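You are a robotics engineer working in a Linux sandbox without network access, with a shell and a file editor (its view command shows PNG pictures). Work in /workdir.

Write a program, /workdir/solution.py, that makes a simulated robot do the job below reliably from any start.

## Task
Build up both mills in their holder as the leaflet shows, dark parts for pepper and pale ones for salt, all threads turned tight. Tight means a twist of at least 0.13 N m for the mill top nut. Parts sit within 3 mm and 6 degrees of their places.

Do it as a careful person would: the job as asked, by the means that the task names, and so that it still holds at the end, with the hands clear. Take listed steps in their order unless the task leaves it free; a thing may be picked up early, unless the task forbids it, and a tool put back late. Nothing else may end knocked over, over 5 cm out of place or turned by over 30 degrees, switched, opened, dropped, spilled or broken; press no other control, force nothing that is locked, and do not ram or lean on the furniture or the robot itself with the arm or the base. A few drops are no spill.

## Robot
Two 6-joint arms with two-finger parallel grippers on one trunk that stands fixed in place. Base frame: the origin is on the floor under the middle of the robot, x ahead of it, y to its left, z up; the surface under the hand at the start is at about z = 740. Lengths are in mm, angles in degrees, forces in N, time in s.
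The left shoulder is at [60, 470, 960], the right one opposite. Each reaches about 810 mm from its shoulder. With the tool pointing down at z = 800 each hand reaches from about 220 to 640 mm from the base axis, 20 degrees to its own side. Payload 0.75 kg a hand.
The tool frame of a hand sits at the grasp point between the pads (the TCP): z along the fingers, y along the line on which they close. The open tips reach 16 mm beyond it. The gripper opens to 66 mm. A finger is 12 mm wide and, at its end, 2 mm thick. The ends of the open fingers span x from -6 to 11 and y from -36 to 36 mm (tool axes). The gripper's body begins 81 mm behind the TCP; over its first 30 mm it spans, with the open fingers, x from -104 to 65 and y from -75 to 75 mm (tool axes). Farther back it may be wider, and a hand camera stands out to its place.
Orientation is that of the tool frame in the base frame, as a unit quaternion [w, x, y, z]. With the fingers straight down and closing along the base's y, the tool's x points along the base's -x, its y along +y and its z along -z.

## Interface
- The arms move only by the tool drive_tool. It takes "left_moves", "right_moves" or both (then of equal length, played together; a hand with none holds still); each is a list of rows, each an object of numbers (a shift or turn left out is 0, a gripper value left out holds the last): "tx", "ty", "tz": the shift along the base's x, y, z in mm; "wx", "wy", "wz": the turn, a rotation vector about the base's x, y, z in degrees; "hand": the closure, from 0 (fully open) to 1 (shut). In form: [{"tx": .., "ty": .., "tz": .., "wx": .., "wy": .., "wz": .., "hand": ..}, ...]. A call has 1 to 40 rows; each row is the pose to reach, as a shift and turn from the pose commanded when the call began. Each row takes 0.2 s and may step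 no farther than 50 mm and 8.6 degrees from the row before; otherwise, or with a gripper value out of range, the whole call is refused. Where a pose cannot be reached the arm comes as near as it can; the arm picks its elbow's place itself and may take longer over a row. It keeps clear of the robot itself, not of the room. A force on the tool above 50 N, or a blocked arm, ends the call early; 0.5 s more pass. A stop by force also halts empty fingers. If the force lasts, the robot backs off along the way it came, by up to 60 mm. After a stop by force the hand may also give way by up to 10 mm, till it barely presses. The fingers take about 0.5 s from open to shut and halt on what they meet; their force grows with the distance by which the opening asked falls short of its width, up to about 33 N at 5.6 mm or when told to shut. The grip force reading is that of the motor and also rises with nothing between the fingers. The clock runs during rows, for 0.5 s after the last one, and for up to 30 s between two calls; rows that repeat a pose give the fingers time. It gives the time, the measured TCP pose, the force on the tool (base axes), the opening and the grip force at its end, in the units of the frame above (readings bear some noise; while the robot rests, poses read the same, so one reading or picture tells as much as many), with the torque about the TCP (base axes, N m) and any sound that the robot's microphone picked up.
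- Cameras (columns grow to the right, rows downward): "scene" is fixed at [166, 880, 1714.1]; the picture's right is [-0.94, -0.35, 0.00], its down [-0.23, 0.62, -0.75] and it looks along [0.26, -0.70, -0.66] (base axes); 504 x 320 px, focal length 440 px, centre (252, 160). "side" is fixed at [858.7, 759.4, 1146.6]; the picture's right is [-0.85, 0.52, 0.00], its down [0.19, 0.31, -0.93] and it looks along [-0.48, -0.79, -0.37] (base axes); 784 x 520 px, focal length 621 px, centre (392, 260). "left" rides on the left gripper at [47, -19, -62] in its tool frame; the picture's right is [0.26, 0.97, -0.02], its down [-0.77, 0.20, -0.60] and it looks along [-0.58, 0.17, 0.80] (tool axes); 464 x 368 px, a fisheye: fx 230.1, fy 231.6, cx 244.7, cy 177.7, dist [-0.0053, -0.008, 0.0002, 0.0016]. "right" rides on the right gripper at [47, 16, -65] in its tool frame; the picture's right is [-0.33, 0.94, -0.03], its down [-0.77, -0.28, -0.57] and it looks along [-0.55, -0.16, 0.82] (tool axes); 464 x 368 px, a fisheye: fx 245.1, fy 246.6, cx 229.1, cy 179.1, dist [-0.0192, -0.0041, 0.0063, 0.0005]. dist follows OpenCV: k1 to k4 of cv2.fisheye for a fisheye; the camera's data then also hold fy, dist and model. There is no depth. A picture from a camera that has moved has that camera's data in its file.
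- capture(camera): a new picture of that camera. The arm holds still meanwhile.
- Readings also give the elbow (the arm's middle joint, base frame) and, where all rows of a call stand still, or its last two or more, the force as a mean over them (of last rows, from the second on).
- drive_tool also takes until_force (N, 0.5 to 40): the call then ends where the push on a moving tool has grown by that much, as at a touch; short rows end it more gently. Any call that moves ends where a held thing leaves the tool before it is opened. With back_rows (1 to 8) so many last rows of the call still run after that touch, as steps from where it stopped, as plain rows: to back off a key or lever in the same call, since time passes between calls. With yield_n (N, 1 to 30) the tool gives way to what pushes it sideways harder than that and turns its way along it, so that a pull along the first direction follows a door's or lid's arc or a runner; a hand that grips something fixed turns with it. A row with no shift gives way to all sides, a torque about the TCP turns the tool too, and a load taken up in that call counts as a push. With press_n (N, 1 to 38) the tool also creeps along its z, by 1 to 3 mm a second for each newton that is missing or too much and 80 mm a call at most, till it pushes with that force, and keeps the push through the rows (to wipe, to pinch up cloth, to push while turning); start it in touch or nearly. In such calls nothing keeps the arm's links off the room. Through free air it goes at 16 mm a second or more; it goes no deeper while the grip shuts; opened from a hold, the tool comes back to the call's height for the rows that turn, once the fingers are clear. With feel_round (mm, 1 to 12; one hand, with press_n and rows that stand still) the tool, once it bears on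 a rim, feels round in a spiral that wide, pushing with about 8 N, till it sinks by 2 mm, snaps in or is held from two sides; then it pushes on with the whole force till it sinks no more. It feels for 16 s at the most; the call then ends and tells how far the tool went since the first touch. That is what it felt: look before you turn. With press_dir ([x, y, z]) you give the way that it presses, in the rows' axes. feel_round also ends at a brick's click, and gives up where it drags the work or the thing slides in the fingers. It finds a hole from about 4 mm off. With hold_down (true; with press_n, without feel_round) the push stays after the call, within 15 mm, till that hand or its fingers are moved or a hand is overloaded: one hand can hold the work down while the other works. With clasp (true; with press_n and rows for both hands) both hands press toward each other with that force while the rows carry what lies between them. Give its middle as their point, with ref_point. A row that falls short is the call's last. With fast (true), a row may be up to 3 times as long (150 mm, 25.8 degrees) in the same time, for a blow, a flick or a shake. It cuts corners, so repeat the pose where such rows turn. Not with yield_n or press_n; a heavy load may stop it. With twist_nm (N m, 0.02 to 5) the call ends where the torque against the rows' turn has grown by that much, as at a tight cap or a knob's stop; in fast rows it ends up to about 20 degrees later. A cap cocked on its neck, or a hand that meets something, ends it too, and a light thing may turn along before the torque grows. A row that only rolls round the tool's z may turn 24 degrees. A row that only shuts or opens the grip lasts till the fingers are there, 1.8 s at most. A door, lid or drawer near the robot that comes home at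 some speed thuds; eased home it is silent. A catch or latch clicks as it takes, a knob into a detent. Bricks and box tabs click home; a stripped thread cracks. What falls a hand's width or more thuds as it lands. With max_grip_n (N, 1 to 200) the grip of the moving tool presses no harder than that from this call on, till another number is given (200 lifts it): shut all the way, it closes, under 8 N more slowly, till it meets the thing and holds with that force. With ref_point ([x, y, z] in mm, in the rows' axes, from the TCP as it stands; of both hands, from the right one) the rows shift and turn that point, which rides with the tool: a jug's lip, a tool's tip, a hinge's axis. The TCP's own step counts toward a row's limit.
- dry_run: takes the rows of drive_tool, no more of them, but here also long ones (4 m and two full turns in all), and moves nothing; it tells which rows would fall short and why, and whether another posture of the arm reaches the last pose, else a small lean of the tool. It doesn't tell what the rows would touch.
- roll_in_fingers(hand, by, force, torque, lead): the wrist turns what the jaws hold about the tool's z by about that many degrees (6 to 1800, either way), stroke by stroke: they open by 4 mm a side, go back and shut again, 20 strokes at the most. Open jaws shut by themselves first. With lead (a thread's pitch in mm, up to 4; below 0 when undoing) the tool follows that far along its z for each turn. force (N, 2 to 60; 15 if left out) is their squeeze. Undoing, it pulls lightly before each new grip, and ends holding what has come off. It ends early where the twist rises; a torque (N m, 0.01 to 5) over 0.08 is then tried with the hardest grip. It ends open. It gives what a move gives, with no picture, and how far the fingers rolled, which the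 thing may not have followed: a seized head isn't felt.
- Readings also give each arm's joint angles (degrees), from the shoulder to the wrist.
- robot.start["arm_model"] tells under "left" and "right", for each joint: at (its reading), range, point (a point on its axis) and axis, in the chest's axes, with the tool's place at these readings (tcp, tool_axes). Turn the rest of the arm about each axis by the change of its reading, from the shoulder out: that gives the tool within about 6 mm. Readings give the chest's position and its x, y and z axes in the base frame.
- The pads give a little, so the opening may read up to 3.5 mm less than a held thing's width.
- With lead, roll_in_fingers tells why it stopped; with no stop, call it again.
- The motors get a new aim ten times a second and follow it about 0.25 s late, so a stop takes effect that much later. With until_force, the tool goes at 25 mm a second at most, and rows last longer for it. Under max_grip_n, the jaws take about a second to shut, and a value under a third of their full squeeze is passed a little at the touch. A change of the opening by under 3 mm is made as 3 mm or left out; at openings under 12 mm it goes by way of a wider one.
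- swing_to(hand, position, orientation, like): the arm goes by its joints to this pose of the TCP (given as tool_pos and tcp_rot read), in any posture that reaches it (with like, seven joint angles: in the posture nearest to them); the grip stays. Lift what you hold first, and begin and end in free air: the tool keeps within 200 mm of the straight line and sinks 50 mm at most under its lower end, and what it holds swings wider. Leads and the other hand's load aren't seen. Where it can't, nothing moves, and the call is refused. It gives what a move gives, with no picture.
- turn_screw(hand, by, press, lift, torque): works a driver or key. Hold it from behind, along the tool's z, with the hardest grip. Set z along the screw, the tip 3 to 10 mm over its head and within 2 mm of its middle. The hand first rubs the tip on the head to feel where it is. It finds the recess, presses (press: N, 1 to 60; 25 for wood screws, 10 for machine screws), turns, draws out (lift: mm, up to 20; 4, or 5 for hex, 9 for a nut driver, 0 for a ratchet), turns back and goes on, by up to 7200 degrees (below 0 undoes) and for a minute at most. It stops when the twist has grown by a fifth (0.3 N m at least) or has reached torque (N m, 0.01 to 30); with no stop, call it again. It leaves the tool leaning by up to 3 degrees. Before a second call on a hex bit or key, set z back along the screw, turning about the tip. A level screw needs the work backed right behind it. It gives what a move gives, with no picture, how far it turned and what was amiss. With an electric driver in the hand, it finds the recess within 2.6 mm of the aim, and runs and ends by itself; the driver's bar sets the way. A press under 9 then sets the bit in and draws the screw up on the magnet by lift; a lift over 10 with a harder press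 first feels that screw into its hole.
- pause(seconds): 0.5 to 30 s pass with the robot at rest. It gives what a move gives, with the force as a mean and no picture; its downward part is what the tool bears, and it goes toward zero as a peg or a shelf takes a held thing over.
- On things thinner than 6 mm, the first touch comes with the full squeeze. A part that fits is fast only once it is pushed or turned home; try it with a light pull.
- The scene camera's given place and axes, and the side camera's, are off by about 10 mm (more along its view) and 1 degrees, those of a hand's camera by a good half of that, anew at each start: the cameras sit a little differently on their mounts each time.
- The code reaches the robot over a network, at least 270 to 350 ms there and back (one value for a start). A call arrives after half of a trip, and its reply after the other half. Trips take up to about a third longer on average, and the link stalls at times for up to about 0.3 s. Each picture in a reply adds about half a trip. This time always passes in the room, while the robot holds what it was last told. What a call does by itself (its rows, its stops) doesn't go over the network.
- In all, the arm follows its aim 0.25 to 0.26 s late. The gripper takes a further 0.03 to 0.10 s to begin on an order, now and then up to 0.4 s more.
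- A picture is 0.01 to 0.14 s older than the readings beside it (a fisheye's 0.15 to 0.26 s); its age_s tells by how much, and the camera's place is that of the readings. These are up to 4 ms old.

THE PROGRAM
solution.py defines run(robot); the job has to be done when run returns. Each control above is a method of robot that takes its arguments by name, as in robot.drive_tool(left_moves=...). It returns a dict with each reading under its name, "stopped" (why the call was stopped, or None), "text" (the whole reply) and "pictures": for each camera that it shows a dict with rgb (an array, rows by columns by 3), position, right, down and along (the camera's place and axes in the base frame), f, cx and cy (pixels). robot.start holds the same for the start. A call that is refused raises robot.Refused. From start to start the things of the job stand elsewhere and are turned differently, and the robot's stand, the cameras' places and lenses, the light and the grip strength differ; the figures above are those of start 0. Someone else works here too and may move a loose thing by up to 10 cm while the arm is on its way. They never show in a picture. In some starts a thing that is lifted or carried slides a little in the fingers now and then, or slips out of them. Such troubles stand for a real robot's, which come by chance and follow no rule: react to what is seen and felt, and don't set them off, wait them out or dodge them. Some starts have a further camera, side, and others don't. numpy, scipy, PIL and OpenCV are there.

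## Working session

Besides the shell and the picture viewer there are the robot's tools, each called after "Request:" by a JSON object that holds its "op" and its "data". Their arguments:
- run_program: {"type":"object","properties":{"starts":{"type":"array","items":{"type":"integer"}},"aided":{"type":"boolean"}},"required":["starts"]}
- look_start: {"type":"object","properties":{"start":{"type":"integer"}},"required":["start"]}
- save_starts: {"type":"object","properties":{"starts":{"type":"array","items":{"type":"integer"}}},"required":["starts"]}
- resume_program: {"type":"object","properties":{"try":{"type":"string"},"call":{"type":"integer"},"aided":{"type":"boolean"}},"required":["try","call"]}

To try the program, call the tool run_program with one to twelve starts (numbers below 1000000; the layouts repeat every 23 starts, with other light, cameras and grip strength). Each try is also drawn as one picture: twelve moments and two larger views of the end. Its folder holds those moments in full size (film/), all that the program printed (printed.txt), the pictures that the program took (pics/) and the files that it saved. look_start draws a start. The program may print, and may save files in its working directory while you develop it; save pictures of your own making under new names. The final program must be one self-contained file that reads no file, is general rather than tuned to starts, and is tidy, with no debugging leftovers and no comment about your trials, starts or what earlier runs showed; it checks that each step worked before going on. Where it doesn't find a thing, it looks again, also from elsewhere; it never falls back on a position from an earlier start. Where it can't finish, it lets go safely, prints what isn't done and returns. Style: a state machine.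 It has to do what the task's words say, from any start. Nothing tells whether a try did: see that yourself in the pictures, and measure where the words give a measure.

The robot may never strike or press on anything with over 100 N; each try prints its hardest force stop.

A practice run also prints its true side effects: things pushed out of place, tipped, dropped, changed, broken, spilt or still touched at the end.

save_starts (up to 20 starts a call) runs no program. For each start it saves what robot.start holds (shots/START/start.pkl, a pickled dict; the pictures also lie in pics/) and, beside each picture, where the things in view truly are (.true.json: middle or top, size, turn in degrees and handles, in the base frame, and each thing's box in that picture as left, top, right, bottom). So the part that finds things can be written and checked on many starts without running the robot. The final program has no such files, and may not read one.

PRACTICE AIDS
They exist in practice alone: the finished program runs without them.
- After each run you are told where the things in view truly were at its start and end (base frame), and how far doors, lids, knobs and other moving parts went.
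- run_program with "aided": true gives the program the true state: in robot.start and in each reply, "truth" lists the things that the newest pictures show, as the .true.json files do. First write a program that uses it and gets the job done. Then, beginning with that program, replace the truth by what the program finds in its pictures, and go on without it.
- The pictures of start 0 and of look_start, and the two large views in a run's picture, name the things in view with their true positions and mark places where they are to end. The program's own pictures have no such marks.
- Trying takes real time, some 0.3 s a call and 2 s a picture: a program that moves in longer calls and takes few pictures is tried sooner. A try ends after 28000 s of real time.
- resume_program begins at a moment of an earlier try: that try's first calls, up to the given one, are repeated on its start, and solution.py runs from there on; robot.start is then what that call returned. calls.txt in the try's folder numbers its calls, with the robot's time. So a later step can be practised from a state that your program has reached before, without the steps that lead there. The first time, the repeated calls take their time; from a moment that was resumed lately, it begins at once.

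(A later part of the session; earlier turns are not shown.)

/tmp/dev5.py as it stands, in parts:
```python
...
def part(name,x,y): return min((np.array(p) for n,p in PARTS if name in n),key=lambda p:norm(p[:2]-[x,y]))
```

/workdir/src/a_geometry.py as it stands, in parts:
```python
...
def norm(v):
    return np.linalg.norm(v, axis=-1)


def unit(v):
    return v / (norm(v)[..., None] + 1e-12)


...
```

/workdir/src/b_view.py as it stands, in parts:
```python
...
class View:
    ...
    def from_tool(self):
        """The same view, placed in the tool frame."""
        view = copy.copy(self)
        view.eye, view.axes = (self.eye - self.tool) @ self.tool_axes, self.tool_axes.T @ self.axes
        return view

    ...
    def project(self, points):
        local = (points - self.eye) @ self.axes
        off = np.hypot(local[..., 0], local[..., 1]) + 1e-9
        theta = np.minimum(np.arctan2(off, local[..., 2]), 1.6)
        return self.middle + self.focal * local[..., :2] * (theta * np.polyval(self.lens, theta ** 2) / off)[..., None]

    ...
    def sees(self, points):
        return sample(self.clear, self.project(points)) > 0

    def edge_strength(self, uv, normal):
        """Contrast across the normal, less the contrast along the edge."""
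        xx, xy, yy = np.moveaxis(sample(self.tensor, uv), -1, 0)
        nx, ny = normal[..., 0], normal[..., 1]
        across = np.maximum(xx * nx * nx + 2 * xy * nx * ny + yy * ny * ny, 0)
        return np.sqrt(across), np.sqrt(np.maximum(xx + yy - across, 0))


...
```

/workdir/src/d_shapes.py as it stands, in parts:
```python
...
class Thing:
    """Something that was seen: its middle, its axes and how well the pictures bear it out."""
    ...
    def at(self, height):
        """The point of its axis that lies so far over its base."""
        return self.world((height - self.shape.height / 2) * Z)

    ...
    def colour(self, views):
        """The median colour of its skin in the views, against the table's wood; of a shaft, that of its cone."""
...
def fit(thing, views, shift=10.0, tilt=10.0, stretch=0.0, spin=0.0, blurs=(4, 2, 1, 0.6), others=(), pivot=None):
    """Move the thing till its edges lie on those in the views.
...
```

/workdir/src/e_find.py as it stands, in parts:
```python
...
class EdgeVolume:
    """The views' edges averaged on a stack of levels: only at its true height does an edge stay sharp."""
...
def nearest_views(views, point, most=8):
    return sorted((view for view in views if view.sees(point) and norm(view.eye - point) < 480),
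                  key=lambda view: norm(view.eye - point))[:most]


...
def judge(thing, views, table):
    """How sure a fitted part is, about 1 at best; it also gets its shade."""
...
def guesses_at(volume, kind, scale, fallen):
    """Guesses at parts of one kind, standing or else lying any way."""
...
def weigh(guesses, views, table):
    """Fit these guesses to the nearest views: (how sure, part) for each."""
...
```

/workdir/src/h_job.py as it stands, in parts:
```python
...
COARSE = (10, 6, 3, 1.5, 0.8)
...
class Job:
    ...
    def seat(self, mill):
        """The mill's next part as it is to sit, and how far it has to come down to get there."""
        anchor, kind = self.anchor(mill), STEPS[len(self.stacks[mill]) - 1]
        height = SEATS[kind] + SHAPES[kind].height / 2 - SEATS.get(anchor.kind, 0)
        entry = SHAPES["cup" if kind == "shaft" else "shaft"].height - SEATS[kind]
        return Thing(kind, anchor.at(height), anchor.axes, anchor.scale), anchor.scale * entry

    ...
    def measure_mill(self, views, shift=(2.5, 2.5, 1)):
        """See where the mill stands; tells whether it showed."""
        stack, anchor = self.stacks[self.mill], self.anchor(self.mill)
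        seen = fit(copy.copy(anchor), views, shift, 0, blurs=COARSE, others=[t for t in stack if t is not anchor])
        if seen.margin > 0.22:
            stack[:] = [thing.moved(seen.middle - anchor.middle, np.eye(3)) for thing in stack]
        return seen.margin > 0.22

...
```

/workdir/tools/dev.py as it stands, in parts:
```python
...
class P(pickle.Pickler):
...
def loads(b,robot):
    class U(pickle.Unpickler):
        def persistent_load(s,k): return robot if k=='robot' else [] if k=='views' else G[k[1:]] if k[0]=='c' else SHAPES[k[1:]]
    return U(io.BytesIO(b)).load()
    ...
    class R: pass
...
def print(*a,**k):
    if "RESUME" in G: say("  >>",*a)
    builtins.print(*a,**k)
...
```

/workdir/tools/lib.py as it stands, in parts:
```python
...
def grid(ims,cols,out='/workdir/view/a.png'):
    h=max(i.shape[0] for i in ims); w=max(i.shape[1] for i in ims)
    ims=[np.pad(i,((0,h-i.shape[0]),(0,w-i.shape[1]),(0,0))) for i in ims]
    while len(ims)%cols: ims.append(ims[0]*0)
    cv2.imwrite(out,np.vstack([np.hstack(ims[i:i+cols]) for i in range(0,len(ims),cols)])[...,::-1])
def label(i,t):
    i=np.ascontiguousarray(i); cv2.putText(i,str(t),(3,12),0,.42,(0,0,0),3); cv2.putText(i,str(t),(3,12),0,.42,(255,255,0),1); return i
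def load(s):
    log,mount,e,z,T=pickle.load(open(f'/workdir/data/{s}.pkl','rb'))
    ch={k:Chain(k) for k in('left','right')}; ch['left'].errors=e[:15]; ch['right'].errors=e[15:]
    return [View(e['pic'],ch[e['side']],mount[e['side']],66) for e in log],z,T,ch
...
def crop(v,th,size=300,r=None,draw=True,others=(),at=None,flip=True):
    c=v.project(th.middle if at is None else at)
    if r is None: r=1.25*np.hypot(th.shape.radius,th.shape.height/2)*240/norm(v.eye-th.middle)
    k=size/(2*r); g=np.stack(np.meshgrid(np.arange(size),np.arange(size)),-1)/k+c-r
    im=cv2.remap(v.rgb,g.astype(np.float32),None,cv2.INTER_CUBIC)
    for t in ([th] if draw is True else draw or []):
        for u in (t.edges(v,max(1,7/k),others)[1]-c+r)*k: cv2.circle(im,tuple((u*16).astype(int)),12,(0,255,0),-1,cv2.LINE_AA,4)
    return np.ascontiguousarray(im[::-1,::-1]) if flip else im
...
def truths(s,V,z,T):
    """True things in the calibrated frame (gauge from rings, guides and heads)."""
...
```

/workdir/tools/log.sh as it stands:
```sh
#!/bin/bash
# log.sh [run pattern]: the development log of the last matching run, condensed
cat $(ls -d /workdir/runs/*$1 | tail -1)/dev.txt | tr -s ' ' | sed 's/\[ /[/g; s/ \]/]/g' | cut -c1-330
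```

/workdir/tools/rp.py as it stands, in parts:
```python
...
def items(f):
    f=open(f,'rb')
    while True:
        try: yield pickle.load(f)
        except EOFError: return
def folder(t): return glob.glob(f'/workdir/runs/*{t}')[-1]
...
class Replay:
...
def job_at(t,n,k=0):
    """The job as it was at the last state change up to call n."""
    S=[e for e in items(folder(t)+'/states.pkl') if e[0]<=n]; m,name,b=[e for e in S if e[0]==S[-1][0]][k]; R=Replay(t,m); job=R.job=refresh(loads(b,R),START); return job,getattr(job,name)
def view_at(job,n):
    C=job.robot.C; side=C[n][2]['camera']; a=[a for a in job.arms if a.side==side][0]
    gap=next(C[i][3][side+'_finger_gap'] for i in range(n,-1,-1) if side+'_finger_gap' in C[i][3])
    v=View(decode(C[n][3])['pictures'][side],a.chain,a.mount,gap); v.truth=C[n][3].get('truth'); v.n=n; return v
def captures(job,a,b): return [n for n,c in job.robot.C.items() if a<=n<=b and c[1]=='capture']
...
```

Request:
{"op": "run_program", "data": {"starts": [0,1,2,3], "aided": true}}

```text
start 0: the program ran to its end; ended at 920 s after 506 calls; force stops 0; side effects: none; picture: runs/030_start0/film.png
truly, at the start (base frame, mm): mill holder middle [540.0, -108.0, 754.0], turned 165.0 degrees; pepper grinder shaft middle [628.0, 99.0, 821.0], turned -120.0 degrees; pepper grinder ring middle [652.0, 339.0, 747.0], turned 70.0 degrees; mill spring middle [560.0, 320.0, 753.0], turned -175.0 degrees; pepper mill body middle [623.0, 160.0, 796.0], turned 171.0 degrees; shaft guide middle [498.0, 309.0, 748.0], turned -5.0 degrees; pepper mill head middle [532.0, -421.0, 764.0], turned 67.0 degrees; salt grinder shaft middle [608.0, -264.0, 821.0], turned -167.0 degrees; salt grinder ring middle [413.0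, -216.0, 747.0], turned -140.0 degrees; mill spring middle [661.0, -253.0, 753.0], turned 31.0 degrees; salt mill body middle [521.0, -325.0, 796.0], turned 31.0 degrees; shaft guide middle [620.0, -449.0, 752.0], turned 134.0 degrees; salt mill head middle [531.0, 159.0, 764.0], turned 104.0 degrees; mill top nut middle [443.0, 285.0, 749.0], turned 145.0 degrees; mill top nut middle [480.0, -268.0, 756.0], turned -58.0 degrees; parts board middle [564.0, 173.0, 750.0], turned -97.0 degrees
truly, at the end (base frame, mm): mill holder middle [318.0, -20.0, 754.0], turned 169.0 degrees; pepper grinder shaft middle [367.0, -34.0, 828.0], turned 110.0 degrees; pepper grinder ring middle [368.0, -34.0, 768.0], turned -16.0 degrees; mill spring middle [560.0, 320.0, 753.0], turned -175.0 degrees; pepper mill body middle [621.0, 159.0, 796.0], turned 170.0 degrees; shaft guide middle [498.0, 309.0, 748.0], turned -5.0 degrees; pepper mill head middle [532.0, -421.0, 764.0], turned 67.0 degrees; salt grinder shaft middle [267.0, -15.0, 828.0], turned -10.0 degrees; salt grinder ring middle [267.0, -14.0, 768.0], turned -72.0 degrees; mill spring middle [268.0, -14.0, 787.0], turned 128.0 degrees; salt mill body middle [521.0, -325.0, 796.0], turned 31.0 degrees; shaft guide middle [620.0, -449.0, 752.0], turned 134.0 degrees; salt mill head middle [529.0, 158.0, 764.0], turned 103.0 degrees; mill top nut middle [443.0, 285.0, 749.0], turned 145.0 degrees; mill top nut middle [480.0, -268.0, 756.0], turned -58.0 degrees; parts board middle [539.0, -334.0, 750.0], turned -86.0 degrees
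pick: the spring isn't in the fingers
check: the spring isn't on its mill
rearrange: the spring can't be gripped
rearrange: the spring can't be gripped
dev stop start 4

start 1: the program ran to its end; ended at 1520 s after 884 calls; force stops 0; side effects: none; picture: runs/030_start1/film.png
truly, at the start (base frame, mm): mill holder middle [517.0, -44.0, 761.0], turned -20.0 degrees; pepper grinder shaft middle [583.0, 161.0, 830.0], turned -14.0 degrees; pepper grinder ring middle [401.0, 150.0, 762.0], turned -169.0 degrees; mill spring middle [450.0, 219.0, 767.0], turned -145.0 degrees; pepper mill body middle [579.0, 286.0, 804.0], turned 48.0 degrees; shaft guide middle [519.0, -238.0, 762.0], turned -67.0 degrees; pepper mill head middle [378.0, 337.0, 764.0], turned -24.0 degrees; salt grinder shaft middle [630.0, -208.0, 830.0], turned -48.0 degrees; salt grinder ring middle [524.0, 204.0, 762.0], turned 143.0 degrees; mill spring middle [579.0, -215.0, 767.0], turned 61.0 degrees; salt mill body middle [466.0, -416.0, 797.0], turned -66.0 degrees; shaft guide middle [582.0, -262.0, 762.0], turned 135.0 degrees; salt mill head middle [502.0, -323.0, 771.0], turned -160.0 degrees; mill top nut middle [457.0, 103.0, 763.0], turned 73.0 degrees; mill top nut middle [692.0, -411.0, 755.0], turned 148.0 degrees; parts board middle [491.0, 202.0, 757.0], turned -72.0 degrees
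truly, at the end (base frame, mm): mill holder middle [486.0, -28.0, 761.0], turned -23.0 degrees; pepper grinder shaft middle [440.0, -3.0, 837.0], turned 157.0 degrees; pepper grinder ring middle [440.0, -3.0, 775.0], turned 50.0 degrees; mill spring middle [538.0, -45.0, 795.0], turned 28.0 degrees; pepper mill body middle [440.0, -3.0, 818.0], turned -112.0 degrees; shaft guide middle [440.0, -4.0, 870.0], turned -110.0 degrees; pepper mill head middle [441.0, -4.0, 885.0], turned -82.0 degrees; salt grinder shaft middle [537.0, -45.0, 837.0], turned -23.0 degrees; salt grinder ring middle [536.0, -45.0, 775.0], turned 17.0 degrees; mill spring middle [440.0, -3.0, 795.0], turned 30.0 degrees; salt mill body middle [537.0, -45.0, 818.0], turned 18.0 degrees; shaft guide middle [538.0, -45.0, 870.0], turned 138.0 degrees; salt mill head middle [539.0, -45.0, 885.0], turned -98.0 degrees; mill top nut middle [440.0, -4.0, 912.0], turned -82.0 degrees; mill top nut middle [538.0, -45.0, 912.0], turned -140.0 degrees; parts board middle [491.0, 202.0, 757.0], turned -72.0 degrees
pepper nut: tight at 0.29 N m
salt nut: tight at 0.29 N m
pepper mill: built up and tight
salt mill: built up and tight

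start 2: the program ran to its end; ended at 1388 s after 816 calls; force stops 0; side effects: none; picture: runs/030_start2/film.png
truly, at the start (base frame, mm): mill holder middle [514.0, -52.0, 764.0], turned 133.0 degrees; pepper grinder shaft middle [604.0, -206.0, 836.0], turned 179.0 degrees; pepper grinder ring middle [459.0, 136.0, 765.0], turned -55.0 degrees; mill spring middle [415.0, 251.0, 771.0], turned -83.0 degrees; pepper mill body middle [478.0, 371.0, 801.0], turned 6.0 degrees; shaft guide middle [577.0, 346.0, 764.0], turned -43.0 degrees; pepper mill head middle [638.0, -388.0, 775.0], turned 59.0 degrees; salt grinder shaft middle [617.0, 160.0, 836.0], turned 121.0 degrees; salt grinder ring middle [664.0, -222.0, 762.0], turned 101.0 degrees; mill spring middle [480.0, -342.0, 771.0], turned 58.0 degrees; salt mill body middle [638.0, -304.0, 809.0], turned -88.0 degrees; shaft guide middle [437.0, -404.0, 758.0], turned 75.0 degrees; salt mill head middle [491.0, 209.0, 775.0], turned -34.0 degrees; mill top nut middle [591.0, 228.0, 766.0], turned 21.0 degrees; mill top nut middle [445.0, -251.0, 766.0], turned 118.0 degrees; parts board middle [529.0, 217.0, 760.0], turned -81.0 degrees
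truly, at the end (base frame, mm): mill holder middle [502.0, -46.0, 764.0], turned 136.0 degrees; pepper grinder shaft middle [538.0, -87.0, 843.0], turned -167.0 degrees; pepper grinder ring middle [538.0, -87.0, 779.0], turned -67.0 degrees; mill spring middle [458.0, -13.0, 800.0], turned -169.0 degrees; pepper mill body middle [538.0, -87.0, 823.0], turned -35.0 degrees; shaft guide middle [459.0, -12.0, 878.0], turned -43.0 degrees; pepper mill head middle [538.0, -86.0, 893.0], turned 123.0 degrees; salt grinder shaft middle [459.0, -12.0, 843.0], turned 13.0 degrees; salt grinder ring middle [458.0, -12.0, 779.0], turned 141.0 degrees; mill spring middle [538.0, -87.0, 800.0], turned 73.0 degrees; salt mill body middle [459.0, -12.0, 823.0], turned -24.0 degrees; shaft guide middle [538.0, -87.0, 878.0], turned 139.0 degrees; salt mill head middle [459.0, -12.0, 893.0], turned -31.0 degrees; mill top nut middle [458.0, -12.0, 921.0], turned -84.0 degrees; mill top nut middle [538.0, -87.0, 921.0], turned 112.0 degrees; parts board middle [559.0, -300.0, 760.0], turned -68.0 degrees
pepper nut: tight at 0.34 N m
salt nut: tight at 0.32 N m
pepper mill: built up and tight
salt mill: built up and tight

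start 3: the program ran to its end; ended at 1603 s after 929 calls; force stops 0; side effects: none; picture: runs/030_start3/film.png
truly, at the start (base frame, mm): mill holder middle [494.0, -87.0, 745.0], turned 32.0 degrees; pepper grinder shaft middle [582.0, 99.0, 815.0], turned 173.0 degrees; pepper grinder ring middle [482.0, -276.0, 746.0], turned -177.0 degrees; mill spring middle [428.0, 322.0, 744.0], turned 0.0 degrees; pepper mill body middle [410.0, 147.0, 789.0], turned -74.0 degrees; shaft guide middle [535.0, 316.0, 738.0], turned 24.0 degrees; pepper mill head middle [382.0, 268.0, 753.0], turned -22.0 degrees; salt grinder shaft middle [586.0, -276.0, 815.0], turned -122.0 degrees; salt grinder ring middle [560.0, 155.0, 746.0], turned 25.0 degrees; mill spring middle [576.0, -443.0, 752.0], turned 47.0 degrees; salt mill body middle [618.0, -376.0, 789.0], turned -172.0 degrees; shaft guide middle [434.0, -368.0, 746.0], turned 57.0 degrees; salt mill head middle [507.0, -393.0, 755.0], turned 82.0 degrees; mill top nut middle [478.0, 168.0, 747.0], turned -69.0 degrees; mill top nut middle [382.0, -455.0, 739.0], turned -80.0 degrees; parts board middle [507.0, 169.0, 741.0], turned -92.0 degrees
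truly, at the end (base frame, mm): mill holder middle [479.0, -78.0, 745.0], turned 31.0 degrees; pepper grinder shaft middle [430.0, -101.0, 822.0], turned 150.0 degrees; pepper grinder ring middle [430.0, -102.0, 759.0], turned -128.0 degrees; mill spring middle [521.0, -45.0, 780.0], turned -9.0 degrees; pepper mill body middle [430.0, -102.0, 803.0], turned -114.0 degrees; shaft guide middle [522.0, -46.0, 857.0], turned -35.0 degrees; pepper mill head middle [431.0, -101.0, 872.0], turned -6.0 degrees; salt grinder shaft middle [522.0, -46.0, 822.0], turned -85.0 degrees; salt grinder ring middle [522.0, -46.0, 759.0], turned -3.0 degrees; mill spring middle [429.0, -101.0, 780.0], turned 92.0 degrees; salt mill body middle [523.0, -46.0, 803.0], turned -85.0 degrees; shaft guide middle [430.0, -102.0, 857.0], turned 108.0 degrees; salt mill head middle [522.0, -47.0, 872.0], turned -133.0 degrees; mill top nut middle [522.0, -46.0, 899.0], turned 23.0 degrees; mill top nut middle [430.0, -101.0, 899.0], turned 96.0 degrees; parts board middle [516.0, -352.0, 741.0], turned -83.0 degrees
pick: the ring isn't in the fingers
salt nut: tight at 0.30 N m
pepper nut: tight at 0.31 N m
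pepper mill: built up and tight
salt mill: built up and tight
```

```bash
cd /workdir; cp -r src /tmp/src_v1; bash tools/log.sh 030_start0 | awk '/pick 4/{f=1} f' | cut -c1-260 | head -60; for s in 1 2 3; do tail -3 runs/030_start$s/dev.txt | head -1; done
```

```text
249 433s pick 4 left salt spring None [453.8 94.8 745.6] pitch 54 h 17 
 fit 254 pick spring [452.3 95.3 744.1] moved [-1.5 0.5 -1.4] tilt 79.5 m 0.18 true-fit [107.7 224.7 8.9] tilt 0
 adv 259 False (2.7 10.0 23.5) (0.3 5.7 13.5) (1.0 3.5 8.2) (3.1 1.4 7.8) (6.0 -1.7 8.0)
 >> pick: the spring isn't in the fingers
260 451s recover 4
262 456s start 4
266 461s survey 4
328 547s choose 4
328 547s pick 4 right salt spring None [662.7 -254.6 750.4] pitch 30 h 17 
 fit 333 pick spring [662.9 -253.9 750.1] moved [0.3 0.7 -0.3] tilt 1.2 m 0.30 true-fit [-1.9 0.9 2.9] tilt 0
 adv 338 True (-12.1 1.3 21.5) (-7.7 0.4 11.7) (-4.3 0.4 6.4) (-1.7 0.7 2.3) (0.3 0.8 0.4)
339 565s lift 4
 fit 341 measure_held spring [4.1 -0. 10.8] moved [-0.6 -0. -0.6] tilt 0.6 m 0.15 true-fit [-2. 0.6 1.8] tilt 0
 fit 341 measure_held spring [3.6 -0.4 11.4] moved [-1.1 -0.4 -0.1] tilt 1.2 m 0.20 true-fit [-2.6 1. 2.] tilt 0
341 567s aim 4 gap 10.6
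 fit 346 measure_held spring [4.1 0.2 11.2] moved [-0.5 0.2 -0.2] tilt 0.4 m 0.26 true-fit [-2.5 1.3 -1.] tilt 1
 fit 346 measure_held spring [2.3 -0.4 14.1] moved [-2.4 -0.4 2.7] tilt 7.5 m 0.17 true-fit [-3. -2.2 0.5] tilt 1
 fit 346 measure_mill cup [267.9 -15.3 760.8] moved [-0.9 -0.7 -0.1] tilt 0.0 m 0.15 
 fit 346 measure_rod shaft [269. -15.1 827.9] moved [-0.3 -0.8 -0.1] tilt 0.6 m 0.41 true-fit [-2. 1.1 0.1] tilt 0 dyaw -0
346 580s thread 4
 adv 357 True (0.3 -1.6 9.7) (0.3 -1.6 7.4) (-0.3 -0.6 4.7) (-0.4 -0.6 3.4) (-0.2 0.2 1.1) (0.1 0.8 0.7) (0.1 1.0 -1.2) (0.3 0.4 -4.3) (-0.2 0.1 -5.7) (0.1 -0.3 -7.0)
357 592s lower 4
 adv 365 True (0.9 -0.8 116.9) (-0.1 -0.3 102.3) (-1.5 -0.5 86.4) (-1.9 -0.2 72.0) (-0.7 1.3 56.9) (-0.7 -0.1 42.2) (-1.2 -0.3 28.3) (-1.2 -1.4 10.8)
 feel 368 (-1.1 -1.5 2.2) (-1.2 -0.5 -0.5) (1.2 1.0 -2.1)
370 618s check 4
 fit 374 measure_mill cup [267.8 -15.6 761.8] moved [-0.9 -0.9 0.9] tilt 0.0 m 0.38 
 fit 374 check spring [268.9 -14.9 787.9] moved [1.1 0.7 0.] tilt 0.3 m 0.06 true-fit [-0.9 0.9 -0.9] tilt 0
 fit 374 check spring [267.6 -16.9 789.1] moved [-0.2 -1.4 -2.8] tilt 7.7 m 0.16 true-fit [0.4 2.9 -2.1] tilt 0
 >> check: the spring isn't on its mill
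374 622s recover 4
374 622s start 4
378 626s survey 4
440 716s choose 4
440 716s rearrange 4
 >> rearrange: the spring can't be gripped
440 726s recover 4
440 726s start 4
444 741s survey 4
506 831s choose 4
506 831s rearrange 4
 >> rearrange: the spring can't be gripped
506 841s recover 4
506 841s start 4
880 2102s finish 14
812 1820s finish 14
925 2040s finish 14
```

View /workdir/runs/030_start1/film.png

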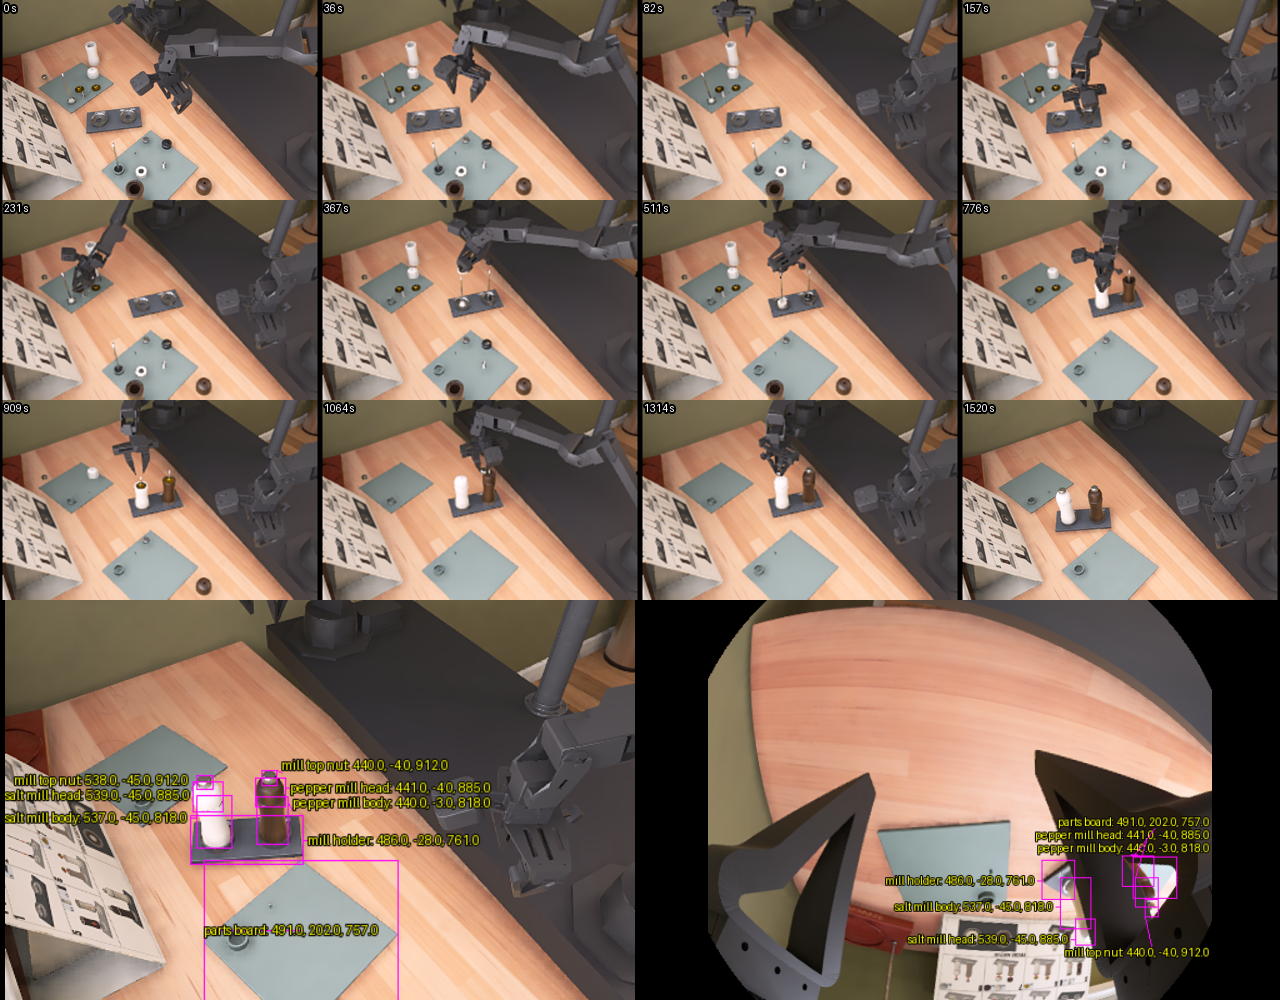

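```bash
cd /workdir && tools/py <<'E'
ims=[]
job,st=job_at('030_start0',370); seat=job.seat(job.mill)[0]
for n in captures(job,370,374): ims.append(label(crop(view_at(job,n),seat,200,draw=None,r=45),n))
job,st=job_at('030_start0',328,1)
for n in captures(job,328,333): ims.append(label(crop(view_at(job,n),job.part,200,draw=None,r=45),n))
job,st=job_at('030_start0',249,1)
for n in captures(job,249,254): ims.append(label(crop(view_at(job,n),job.part,200,draw=None,r=45),n))
job2,st=job_at('030_start0',346)
for n in captures(job2,341,346)[:2]: v=view_at(job2,n).from_tool(); ims.append(label(crop(v,job2.grip.part,200,draw=None,r=45),n))
V=[view_at(job,n) for n in captures(job,0,66)]
for c in([562,320,750],[663,-254,750]):
    th=Thing('spring',c,np.eye(3),job.holder.scale); near=nearest_views(V,th.middle); fit(th,near,4,0); print(th.middle,th.margin,th.colour(near),judge(th,near,job.table))
    ims+=[crop(v,th,200,draw=None,r=22) for v in near]
grid(ims,8)
print([(p.kind,p.middle.round(),round(p.tilt),round(p.sure,2)) for p in job.loose if p.kind=='spring'])
job,st=job_at('030_start0',440); print([(p.kind,p.middle.round(),round(p.tilt),round(p.sure,2)) for p in job.loose if p.kind=='spring'])
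E
```

```text
[562.7 319.5 751.5] 0.12036326648764023 [ 0.1 -0.2 -0.1] 0.547105756762001
[ 662.7 -255.2  749.1] 0.14801760589847668 [-0.2 -0.2 -0.1] 0.656131924094538
[('spring', array([718.,  35., 750.]), 86, np.float64(0.94)), ('spring', array([454.,  95., 746.]), 77, np.float64(0.82))]
[('spring', array([718.,  37., 750.]), 80, np.float64(1.06)), ('spring', array([705., -90., 751.]), 89, np.float64(0.87))]
```

View /workdir/view/a.png

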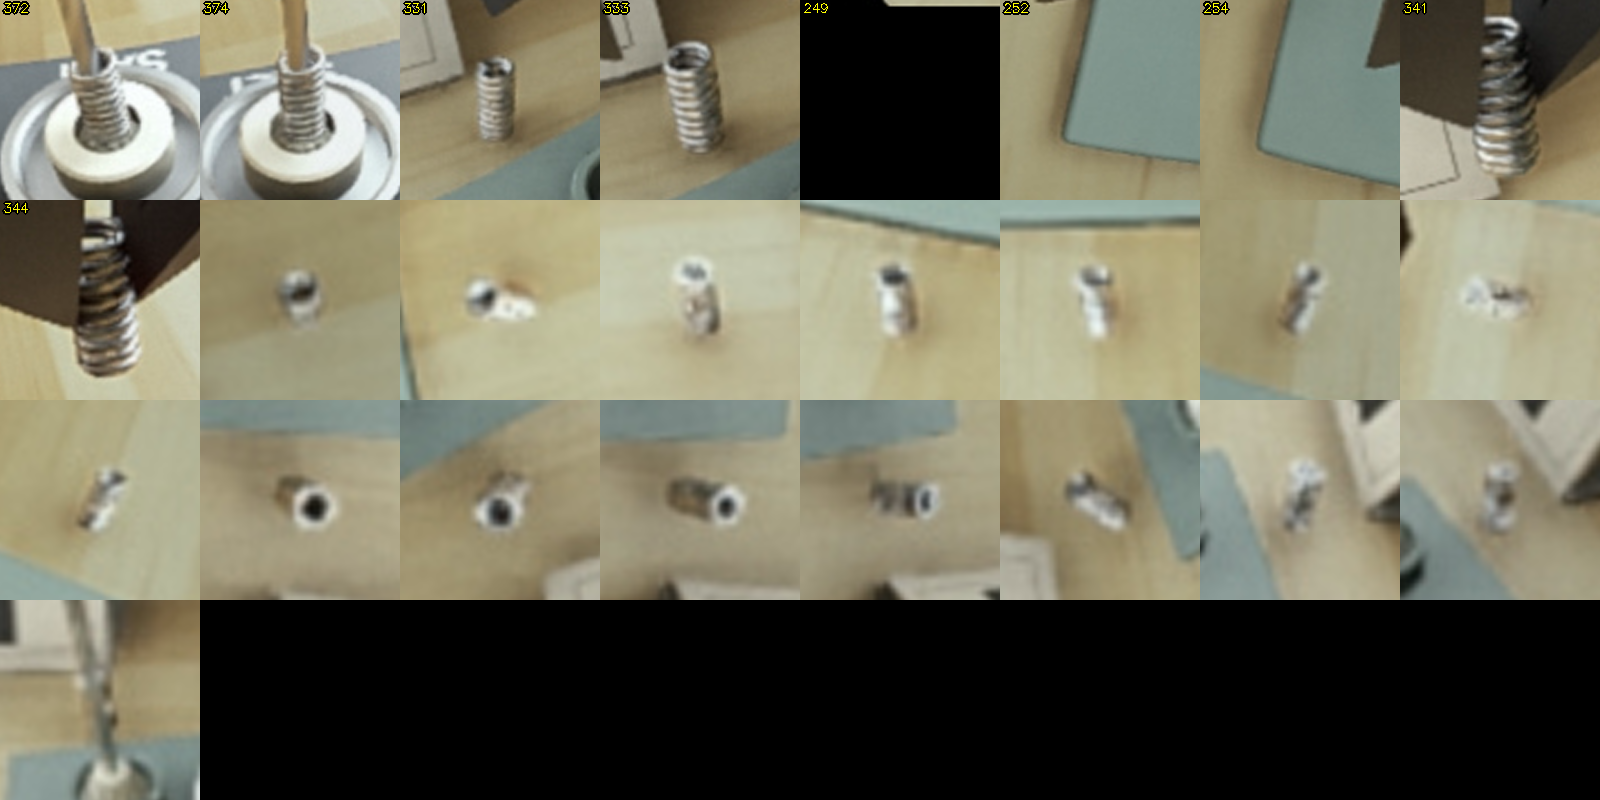

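```bash
cd /workdir && cat > /tmp/rib.py <<'E'
def ribbing(th,views,c=10):
    out=[]
    for v in views:
        aside=unit(np.cross(th.axis,th.middle-v.eye))
        P=np.linspace(th.at(3),th.at(25),12)[:,None]+np.array([-3,0,3,-13,-11,11,13])[:,None]*aside
        uv=v.project(P); n=unit(uv[:,2:3]-uv[:,:1])[...,::-1]*[1,-1]
        a,b=v.edge_strength(uv,n); s=a*a/(a*a+c*c)*v.sees(P)
        out.append(s[:,:3].mean()-s[:,3:].mean())
    return np.mean(out)
E
cat > /tmp/t1.py <<'E'
exec(open('/tmp/rib.py').read())
for s in map(int,sys.argv[1:]):
    V,z,T,ch=load(s); TT,k=truths(s,V,z,T); E=EdgeVolume(V,z); R=[]
    for fallen in(False,True):
        for sure,th in weigh(guesses_at(E,'spring',k,fallen),V,z):
            t=min(TT,key=lambda t:norm(t[2]-th.middle)); near=nearest_views(V,th.middle); d=norm(t[2]-th.middle)
            if len(near)>1: R.append((t[0] if d<(6 if t[0]=='spring' else 30) else '-',th.tilt,sure,ribbing(th,near,5),th.middle))
    R.sort(key=lambda r:-min(r[2],1)*r[3])
    print(s,*[f'{r[0][:3]}{r[1]:.0f}:{r[2]:.2f}/{r[3]:.2f}'+(f'@{r[4][0]:.0f},{r[4][1]:.0f}' if r[0]=='-' else '') for r in R[:8]]); del E
E
(tools/py 0 1 2 3 5 7 < /tmp/t1.py > /tmp/a.txt & tools/py 8 10 13 16 17 19 < /tmp/t1.py > /tmp/b.txt; wait); cat /tmp/a.txt /tmp/b.txt; tools/py <<'E'
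exec(open('/tmp/rib.py').read())
for t in ['030_start0','030_start1','030_start2','030_start3']:
    S=[e[:2] for e in items(folder(t)+'/states.pkl')]; R=Replay(t)
    for (n,name,b),(m,_) in zip(items(folder(t)+'/states.pkl'),S[1:]):
        if name in('pick','check'):
            job=loads(b,R)
            if job.part.kind in('spring',) or name=='check' and job.part.kind=='ring':
                V=[view_at(job,i) for i in captures(job,n+1,m)]
                if job.part.kind=='ring': job.stacks[job.mill].append(job.seat(job.mill)[0])
                th=fit(job.part,V,(3,3,2),4,blurs=COARSE) if name=='pick' else fit(job.seat(job.mill)[0],V,1,1)
                print(t,n,name,job.part.kind,'%.2f %.2f'%(th.margin,ribbing(th,V,5)),end=' | ')
    print()
E
```

```text
0 spr0:0.69/0.54 spr0:0.64/0.55 -98:1.10/0.28@509,-62 -101:0.68/0.36@591,-84 -0:0.62/0.32@490,-56 rin74:0.52/0.30 -52:0.91/0.17@722,22 -97:0.58/0.24@613,-90
1 spr0:0.83/0.62 spr0:0.83/0.62 spr0:0.84/0.51 -94:0.99/0.31@543,-96 -71:0.71/0.34@461,-66 -98:0.67/0.36@439,-58 -50:0.72/0.22@709,1 -0:0.47/0.26@470,-69
2 spr0:0.72/0.53 spr0:0.79/0.32 -110:0.71/0.33@570,-55 -83:0.83/0.27@586,-73 -97:1.04/0.18@509,11 -0:0.36/0.46@737,-413 rin83:0.28/0.39 rin97:0.28/0.37
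3 spr0:0.74/0.56 spr0:0.74/0.56 spr0:0.87/0.44 spr0:0.87/0.44 -89:0.89/0.30@554,-101 -75:0.85/0.29@477,-148 -88:0.71/0.31@458,-160 -0:0.37/0.30@664,-61
5 spr0:0.89/0.49 -97:0.88/0.37@477,-124 -83:0.86/0.36@477,-124 spr0:0.66/0.41 -25:0.43/0.60@728,-433 -0:0.36/0.49@725,-431 -95:0.79/0.21@476,-113 -85:0.58/0.25@463,-24
7 spr0:0.83/0.52 spr0:0.80/0.51 spr0:0.62/0.51 spr0:0.58/0.51 -96:0.82/0.29@580,-93 -77:0.58/0.33@494,-88 -103:0.54/0.34@471,-87 -0:0.53/0.24@700,61
8 spr0:0.69/0.53 spr0:0.69/0.53 spr0:0.50/0.49 spr0:0.50/0.49 -111:0.58/0.23@608,-68 -88:0.66/0.19@620,-90 -0:0.27/0.46@735,-447 -53:0.73/0.17@713,17
10 spr0:0.73/0.46 spr0:0.56/0.58 -78:0.66/0.32@551,-85 rin73:0.50/0.34 -0:0.51/0.29@511,-14 -101:0.63/0.23@496,14 -82:0.44/0.28@507,-6 -0:0.46/0.21@713,81
13 -95:1.14/0.45@455,-59 spr0:0.60/0.66 spr0:0.53/0.57 -96:1.40/0.27@466,-57 -82:0.78/0.31@579,-42 -106:0.55/0.34@555,-45 -97:0.58/0.32@568,-44 -50:0.72/0.17@737,36
16 spr0:0.99/0.43 -97:1.16/0.26@476,-44 -101:0.73/0.30@551,-85 spr0:0.41/0.50 spr0:0.41/0.50 -79:0.73/0.28@572,-96 -0:0.40/0.44@749,-489 nut0:0.49/0.34
17 spr0:0.92/0.60 spr0:0.92/0.60 spr0:0.47/0.44 -85:0.76/0.26@637,-257 rin0:0.47/0.38 -100:0.67/0.25@524,-218 -75:0.60/0.27@547,-225 -0:0.29/0.34@781,-538
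19 spr0:0.90/0.39 spr0:0.49/0.50 -85:1.13/0.18@482,-43 -109:0.67/0.22@557,-3 nut0:0.40/0.31 rin89:0.32/0.38 -79:0.69/0.17@577,8 rin38:0.77/0.13
030_start0 198 check ring 0.06 -0.10 | 030_start0 245 check ring 0.15 -0.12 | 030_start0 249 pick spring 0.17 -0.00 | 030_start0 328 pick spring 0.31 0.43 | 030_start0 370 check spring 0.09 0.16 | 
030_start1 214 check ring 0.14 -0.17 | 030_start1 259 check ring 0.04 0.02 | 030_start1 263 pick spring 0.25 0.73 | 030_start1 305 check spring 0.10 0.28 | 030_start1 309 pick spring 0.31 0.60 | 030_start1 351 check spring 0.15 0.18 | 
030_start2 193 check ring 0.03 0.06 | 030_start2 239 check ring 0.00 0.05 | 030_start2 243 pick spring 0.21 0.58 | 030_start2 286 check spring 0.18 0.32 | 030_start2 290 pick spring 0.23 0.59 | 030_start2 331 check spring 0.17 0.12 | 
030_start3 212 check ring 0.11 -0.11 | 030_start3 338 check ring 0.16 -0.00 | 030_start3 342 pick spring 0.22 0.70 | 030_start3 386 check spring 0.16 0.24 | 030_start3 390 pick spring 0.23 0.64 | 030_start3 433 check spring 0.19 0.22 | 
```

```bash
cd /workdir && tools/py <<'E'
def rib(th,views,c,lo,w):
    out=[]
    for v in views:
        aside=unit(np.cross(th.axis,th.middle-v.eye))
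        P=np.linspace(th.at(lo),th.at(25),24)[:,None]+np.array([-3,0,3,-13,-11,11,13])[:,None]*aside
        uv=v.project(P); n=unit(uv[:,2:3]-uv[:,:1])[...,::-1]*[1,-1]
        a,b=v.edge_strength(uv,n); a=np.maximum(a-w*b,0); s=a*a/(a*a+c*c)*v.sees(P)
        out.append((s[:,:3].mean(),s[:,3:].mean()))
    return np.mean(out,0)
D={'ring':[],'spring':[]}
for t in ['030_start0','030_start1','030_start2','030_start3']:
    S=[e[:2] for e in items(folder(t)+'/states.pkl')]; R=Replay(t)
    for (n,name,b),(m,_) in zip(items(folder(t)+'/states.pkl'),S[1:]):
        if name=='check':
            job=loads(b,R); k=job.part.kind
            if k in D:
                V=[view_at(job,i) for i in captures(job,n+1,m)]
                if k=='ring': job.stacks[job.mill].append(job.seat(job.mill)[0])
                job.measure_mill(V); D[k].append((job.seat(job.mill)[0],V))
np.set_printoptions(precision=2)
for c,lo,w in [(5,3,0),(10,3,0),(5,3,1),(5,10,1),(3,3,1)]:
    a,b=(np.array([rib(*x,c,lo,w) for x in D[k]]) for k in D); print(c,lo,w,'in',a[:,0].max().round(2),b[:,0].min().round(2),'diff',(a@[1,-1]).max().round(2),(b@[1,-1]).min().round(2))
E
for s in 1 2 3; do bash tools/log.sh 030_start$s | grep -E "^[0-9]+ [0-9]+s" | awk '{printf "%s%s ", $3, ($3=="pick"?"("$7" "$2")":"")}' | sed 's/choose //g; s/lift aim thread lower check/./g'; echo; done
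```

```text
5 3 0 in 0.49 0.58 diff 0.06 0.12
10 3 0 in 0.34 0.34 diff 0.04 0.03
5 3 1 in 0.17 0.21 diff -0.02 -0.03
5 10 1 in 0.16 0.23 diff -0.07 -0.13
3 3 1 in 0.21 0.27 diff -0.02 -0.02
start survey tow tow pick(shaft 226s) lift aim lower check pick(shaft 272s) lift aim lower check pick(ring 329s) . pick(ring 391s) . pick(spring 452s) . pick(spring 516s) . pick(body 586s) . pick(body 665s) . pick(guide 761s) . pick(guide 852s) . pick(head 931s) . pick(head 1003s) . pick(nut 1077s) lift aim thread screw regrip screw regrip screw regrip screw regrip screw regrip screw regrip screw regrip screw regrip screw tighten check rearrange pick(nut 1517s) lift put_aside pick(nut 1551s) lift aim thread screw regrip screw regrip screw regrip screw regrip screw regrip screw regrip screw regrip screw tighten check put_back put_back finish 
start survey tow pick(shaft 178s) lift aim lower check pick(shaft 222s) lift aim lower check pick(ring 276s) . pick(ring 337s) . pick(spring 409s) . pick(spring 491s) . pick(body 567s) . pick(body 647s) . pick(guide 737s) . pick(guide 837s) . pick(head 927s) . pick(head 990s) . pick(nut 1059s) lift aim thread screw regrip screw regrip screw regrip screw regrip screw regrip screw regrip screw tighten check pick(nut 1382s) lift aim thread screw regrip screw regrip screw regrip screw regrip screw regrip screw tighten check put_back put_back put_back finish 
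start survey tow tow pick(shaft 222s) lift aim lower check pick(shaft 270s) lift aim lower check pick(ring 324s) . pick(ring 383s) recover start survey pick(ring 508s) . pick(spring 573s) . pick(spring 656s) . pick(body 725s) . pick(body 818s) . pick(guide 916s) . pick(guide 988s) . pick(head 1068s) . pick(head 1144s) . pick(nut 1229s) lift aim thread screw regrip screw regrip screw regrip screw regrip screw regrip screw regrip screw tighten check pick(nut 1528s) lift aim thread screw regrip screw regrip screw regrip screw regrip screw regrip screw regrip screw tighten check put_back put_back put_back finish 
```

```bash
cd /workdir && cat > tools/stats.py <<'E'
# margins and errors of the fits in the development logs: stats.py pattern...
import re,sys,glob,collections,numpy as np
D=collections.defaultdict(list)
for p in sys.argv[1:]:
  for f in glob.glob(f'/workdir/runs/{p}*/dev.txt'):
    last=None
    for l in open(f):
        m=re.match(r'\s+fit (\d+) (\w+) (\w+) \[.*?\] moved \[(.*?)\] tilt (\S+) m (\S+)(?: true-fit \[(.*?)\])?',l)
        if m:
            k=m[2],m[3]; second=last==(m[1],)+k; last=(m[1],)+k
            D[k+('2' if second else '',)].append((float(m[6]),np.linalg.norm(np.fromstring(m[4],sep=' ')),np.linalg.norm(np.fromstring(m[7] or '0',sep=' ')),f.split('/')[-2]+':'+m[1]))
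for k in sorted(D):
    ok=sorted(x for x in D[k] if x[2]<12); bad=[x for x in D[k] if x[2]>=12]
    if ok and not k[2]: print(*k,len(ok),'margin',*[x[0] for x in ok[:3]],ok[0][3],'med',ok[len(ok)//2][0],'moved max %.1f'%max(x[1] for x in ok),'FAR '*bool(bad),*[f'{x[0]}@{x[3]}' for x in sorted(bad)[::-1][:4]])
E
python tools/stats.py 030; bash tools/log.sh 030_start3 | grep -B6 -A2 ">> pick" | cut -c1-220
```

```text
check body  6 margin 0.29 0.34 0.34 030_start3:560 med 0.34 moved max 0.5 
check guide  6 margin 0.25 0.29 0.31 030_start2:490 med 0.34 moved max 1.2 
check head  6 margin 0.29 0.34 0.36 030_start2:621 med 0.38 moved max 0.1 
check nut  6 margin 0.29 0.31 0.31 030_start1:733 med 0.33 moved max 1.5 
check ring  8 margin 0.24 0.29 0.3 030_start3:216 med 0.34 moved max 1.8 
check shaft  8 margin 0.28 0.37 0.39 030_start0:156 med 0.41 moved max 1.6 
check spring  7 margin 0.06 0.12 0.17 030_start0:374 med 0.18 moved max 1.4 
measure_held body  18 margin 0.28 0.34 0.34 030_start3:542 med 0.38 moved max 2.4 
measure_held guide  12 margin 0.39 0.4 0.4 030_start2:463 med 0.42 moved max 1.6 
measure_held head  12 margin 0.44 0.46 0.47 030_start2:593 med 0.51 moved max 2.6 
measure_held nut  14 margin 0.38 0.42 0.44 030_start1:748 med 0.46 moved max 1.1 
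measure_held ring  24 margin 0.37 0.39 0.43 030_start2:234 med 0.52 moved max 2.6 
measure_held shaft  24 margin 0.25 0.25 0.26 030_start0:103 med 0.33 moved max 1.4 
measure_held spring  14 margin 0.09 0.11 0.15 030_start3:357 med 0.21 moved max 1.4 
measure_mill body  24 margin 0.2 0.23 0.23 030_start3:603 med 0.3 moved max 2.7 
measure_mill cup  74 margin 0.0 0.0 0.1 030_start2:217 med 0.34 moved max 3.3 
measure_mill head  18 margin 0.22 0.23 0.25 030_start1:864 med 0.36 moved max 4.8 
measure_rod shaft  39 margin 0.16 0.19 0.2 030_start1:375 med 0.35 moved max 2.4 
pick body  6 margin 0.38 0.4 0.41 030_start3:442 med 0.42 moved max 1.9 
pick guide  6 margin 0.32 0.38 0.43 030_start2:450 med 0.46 moved max 3.0 
pick head  6 margin 0.47 0.49 0.52 030_start2:585 med 0.53 moved max 2.6 
pick nut  7 margin 0.33 0.34 0.36 030_start1:646 med 0.39 moved max 1.3 
pick ring  9 margin 0.34 0.34 0.46 030_start2:204 med 0.5 moved max 3.0 
pick shaft  8 margin 0.25 0.27 0.27 030_start1:104 med 0.37 moved max 1.9 
pick spring  7 margin 0.2 0.23 0.23 030_start2:249 med 0.24 moved max 3.6 FAR  0.18@030_start0:254
 fit 216 check ring [347.2 21.8 760.6] moved [0.9 1.6 0.1] tilt 0.1 m 0.24 true-fit [-1.2 5.2 -1.6] tilt 0
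 fit 216 check ring [347. 23.7 761.9] moved [0.8 3.5 -2.6] tilt 4.6 m 0.28 true-fit [-1. 3.3 -2.9] tilt 0
216 382s choose 3
216 383s pick 3 right pepper ring pepper [480. -280.9 744.1] pitch 30 h 9 
 fit 223 pick ring [481.4 -280.8 745.] moved [1.4 0.1 0.8] tilt 1.1 m 0.50 true-fit [0.6 4.8 1.] tilt 0
 adv 228 True (4.0 15.4 22.4) (0.8 5.9 10.1) (1.0 3.9 7.4) (1.4 1.3 4.2) (0.7 0.5 0.3)
 >> pick: the ring isn't in the fingers
229 410s recover 3
231 415s start 3
```

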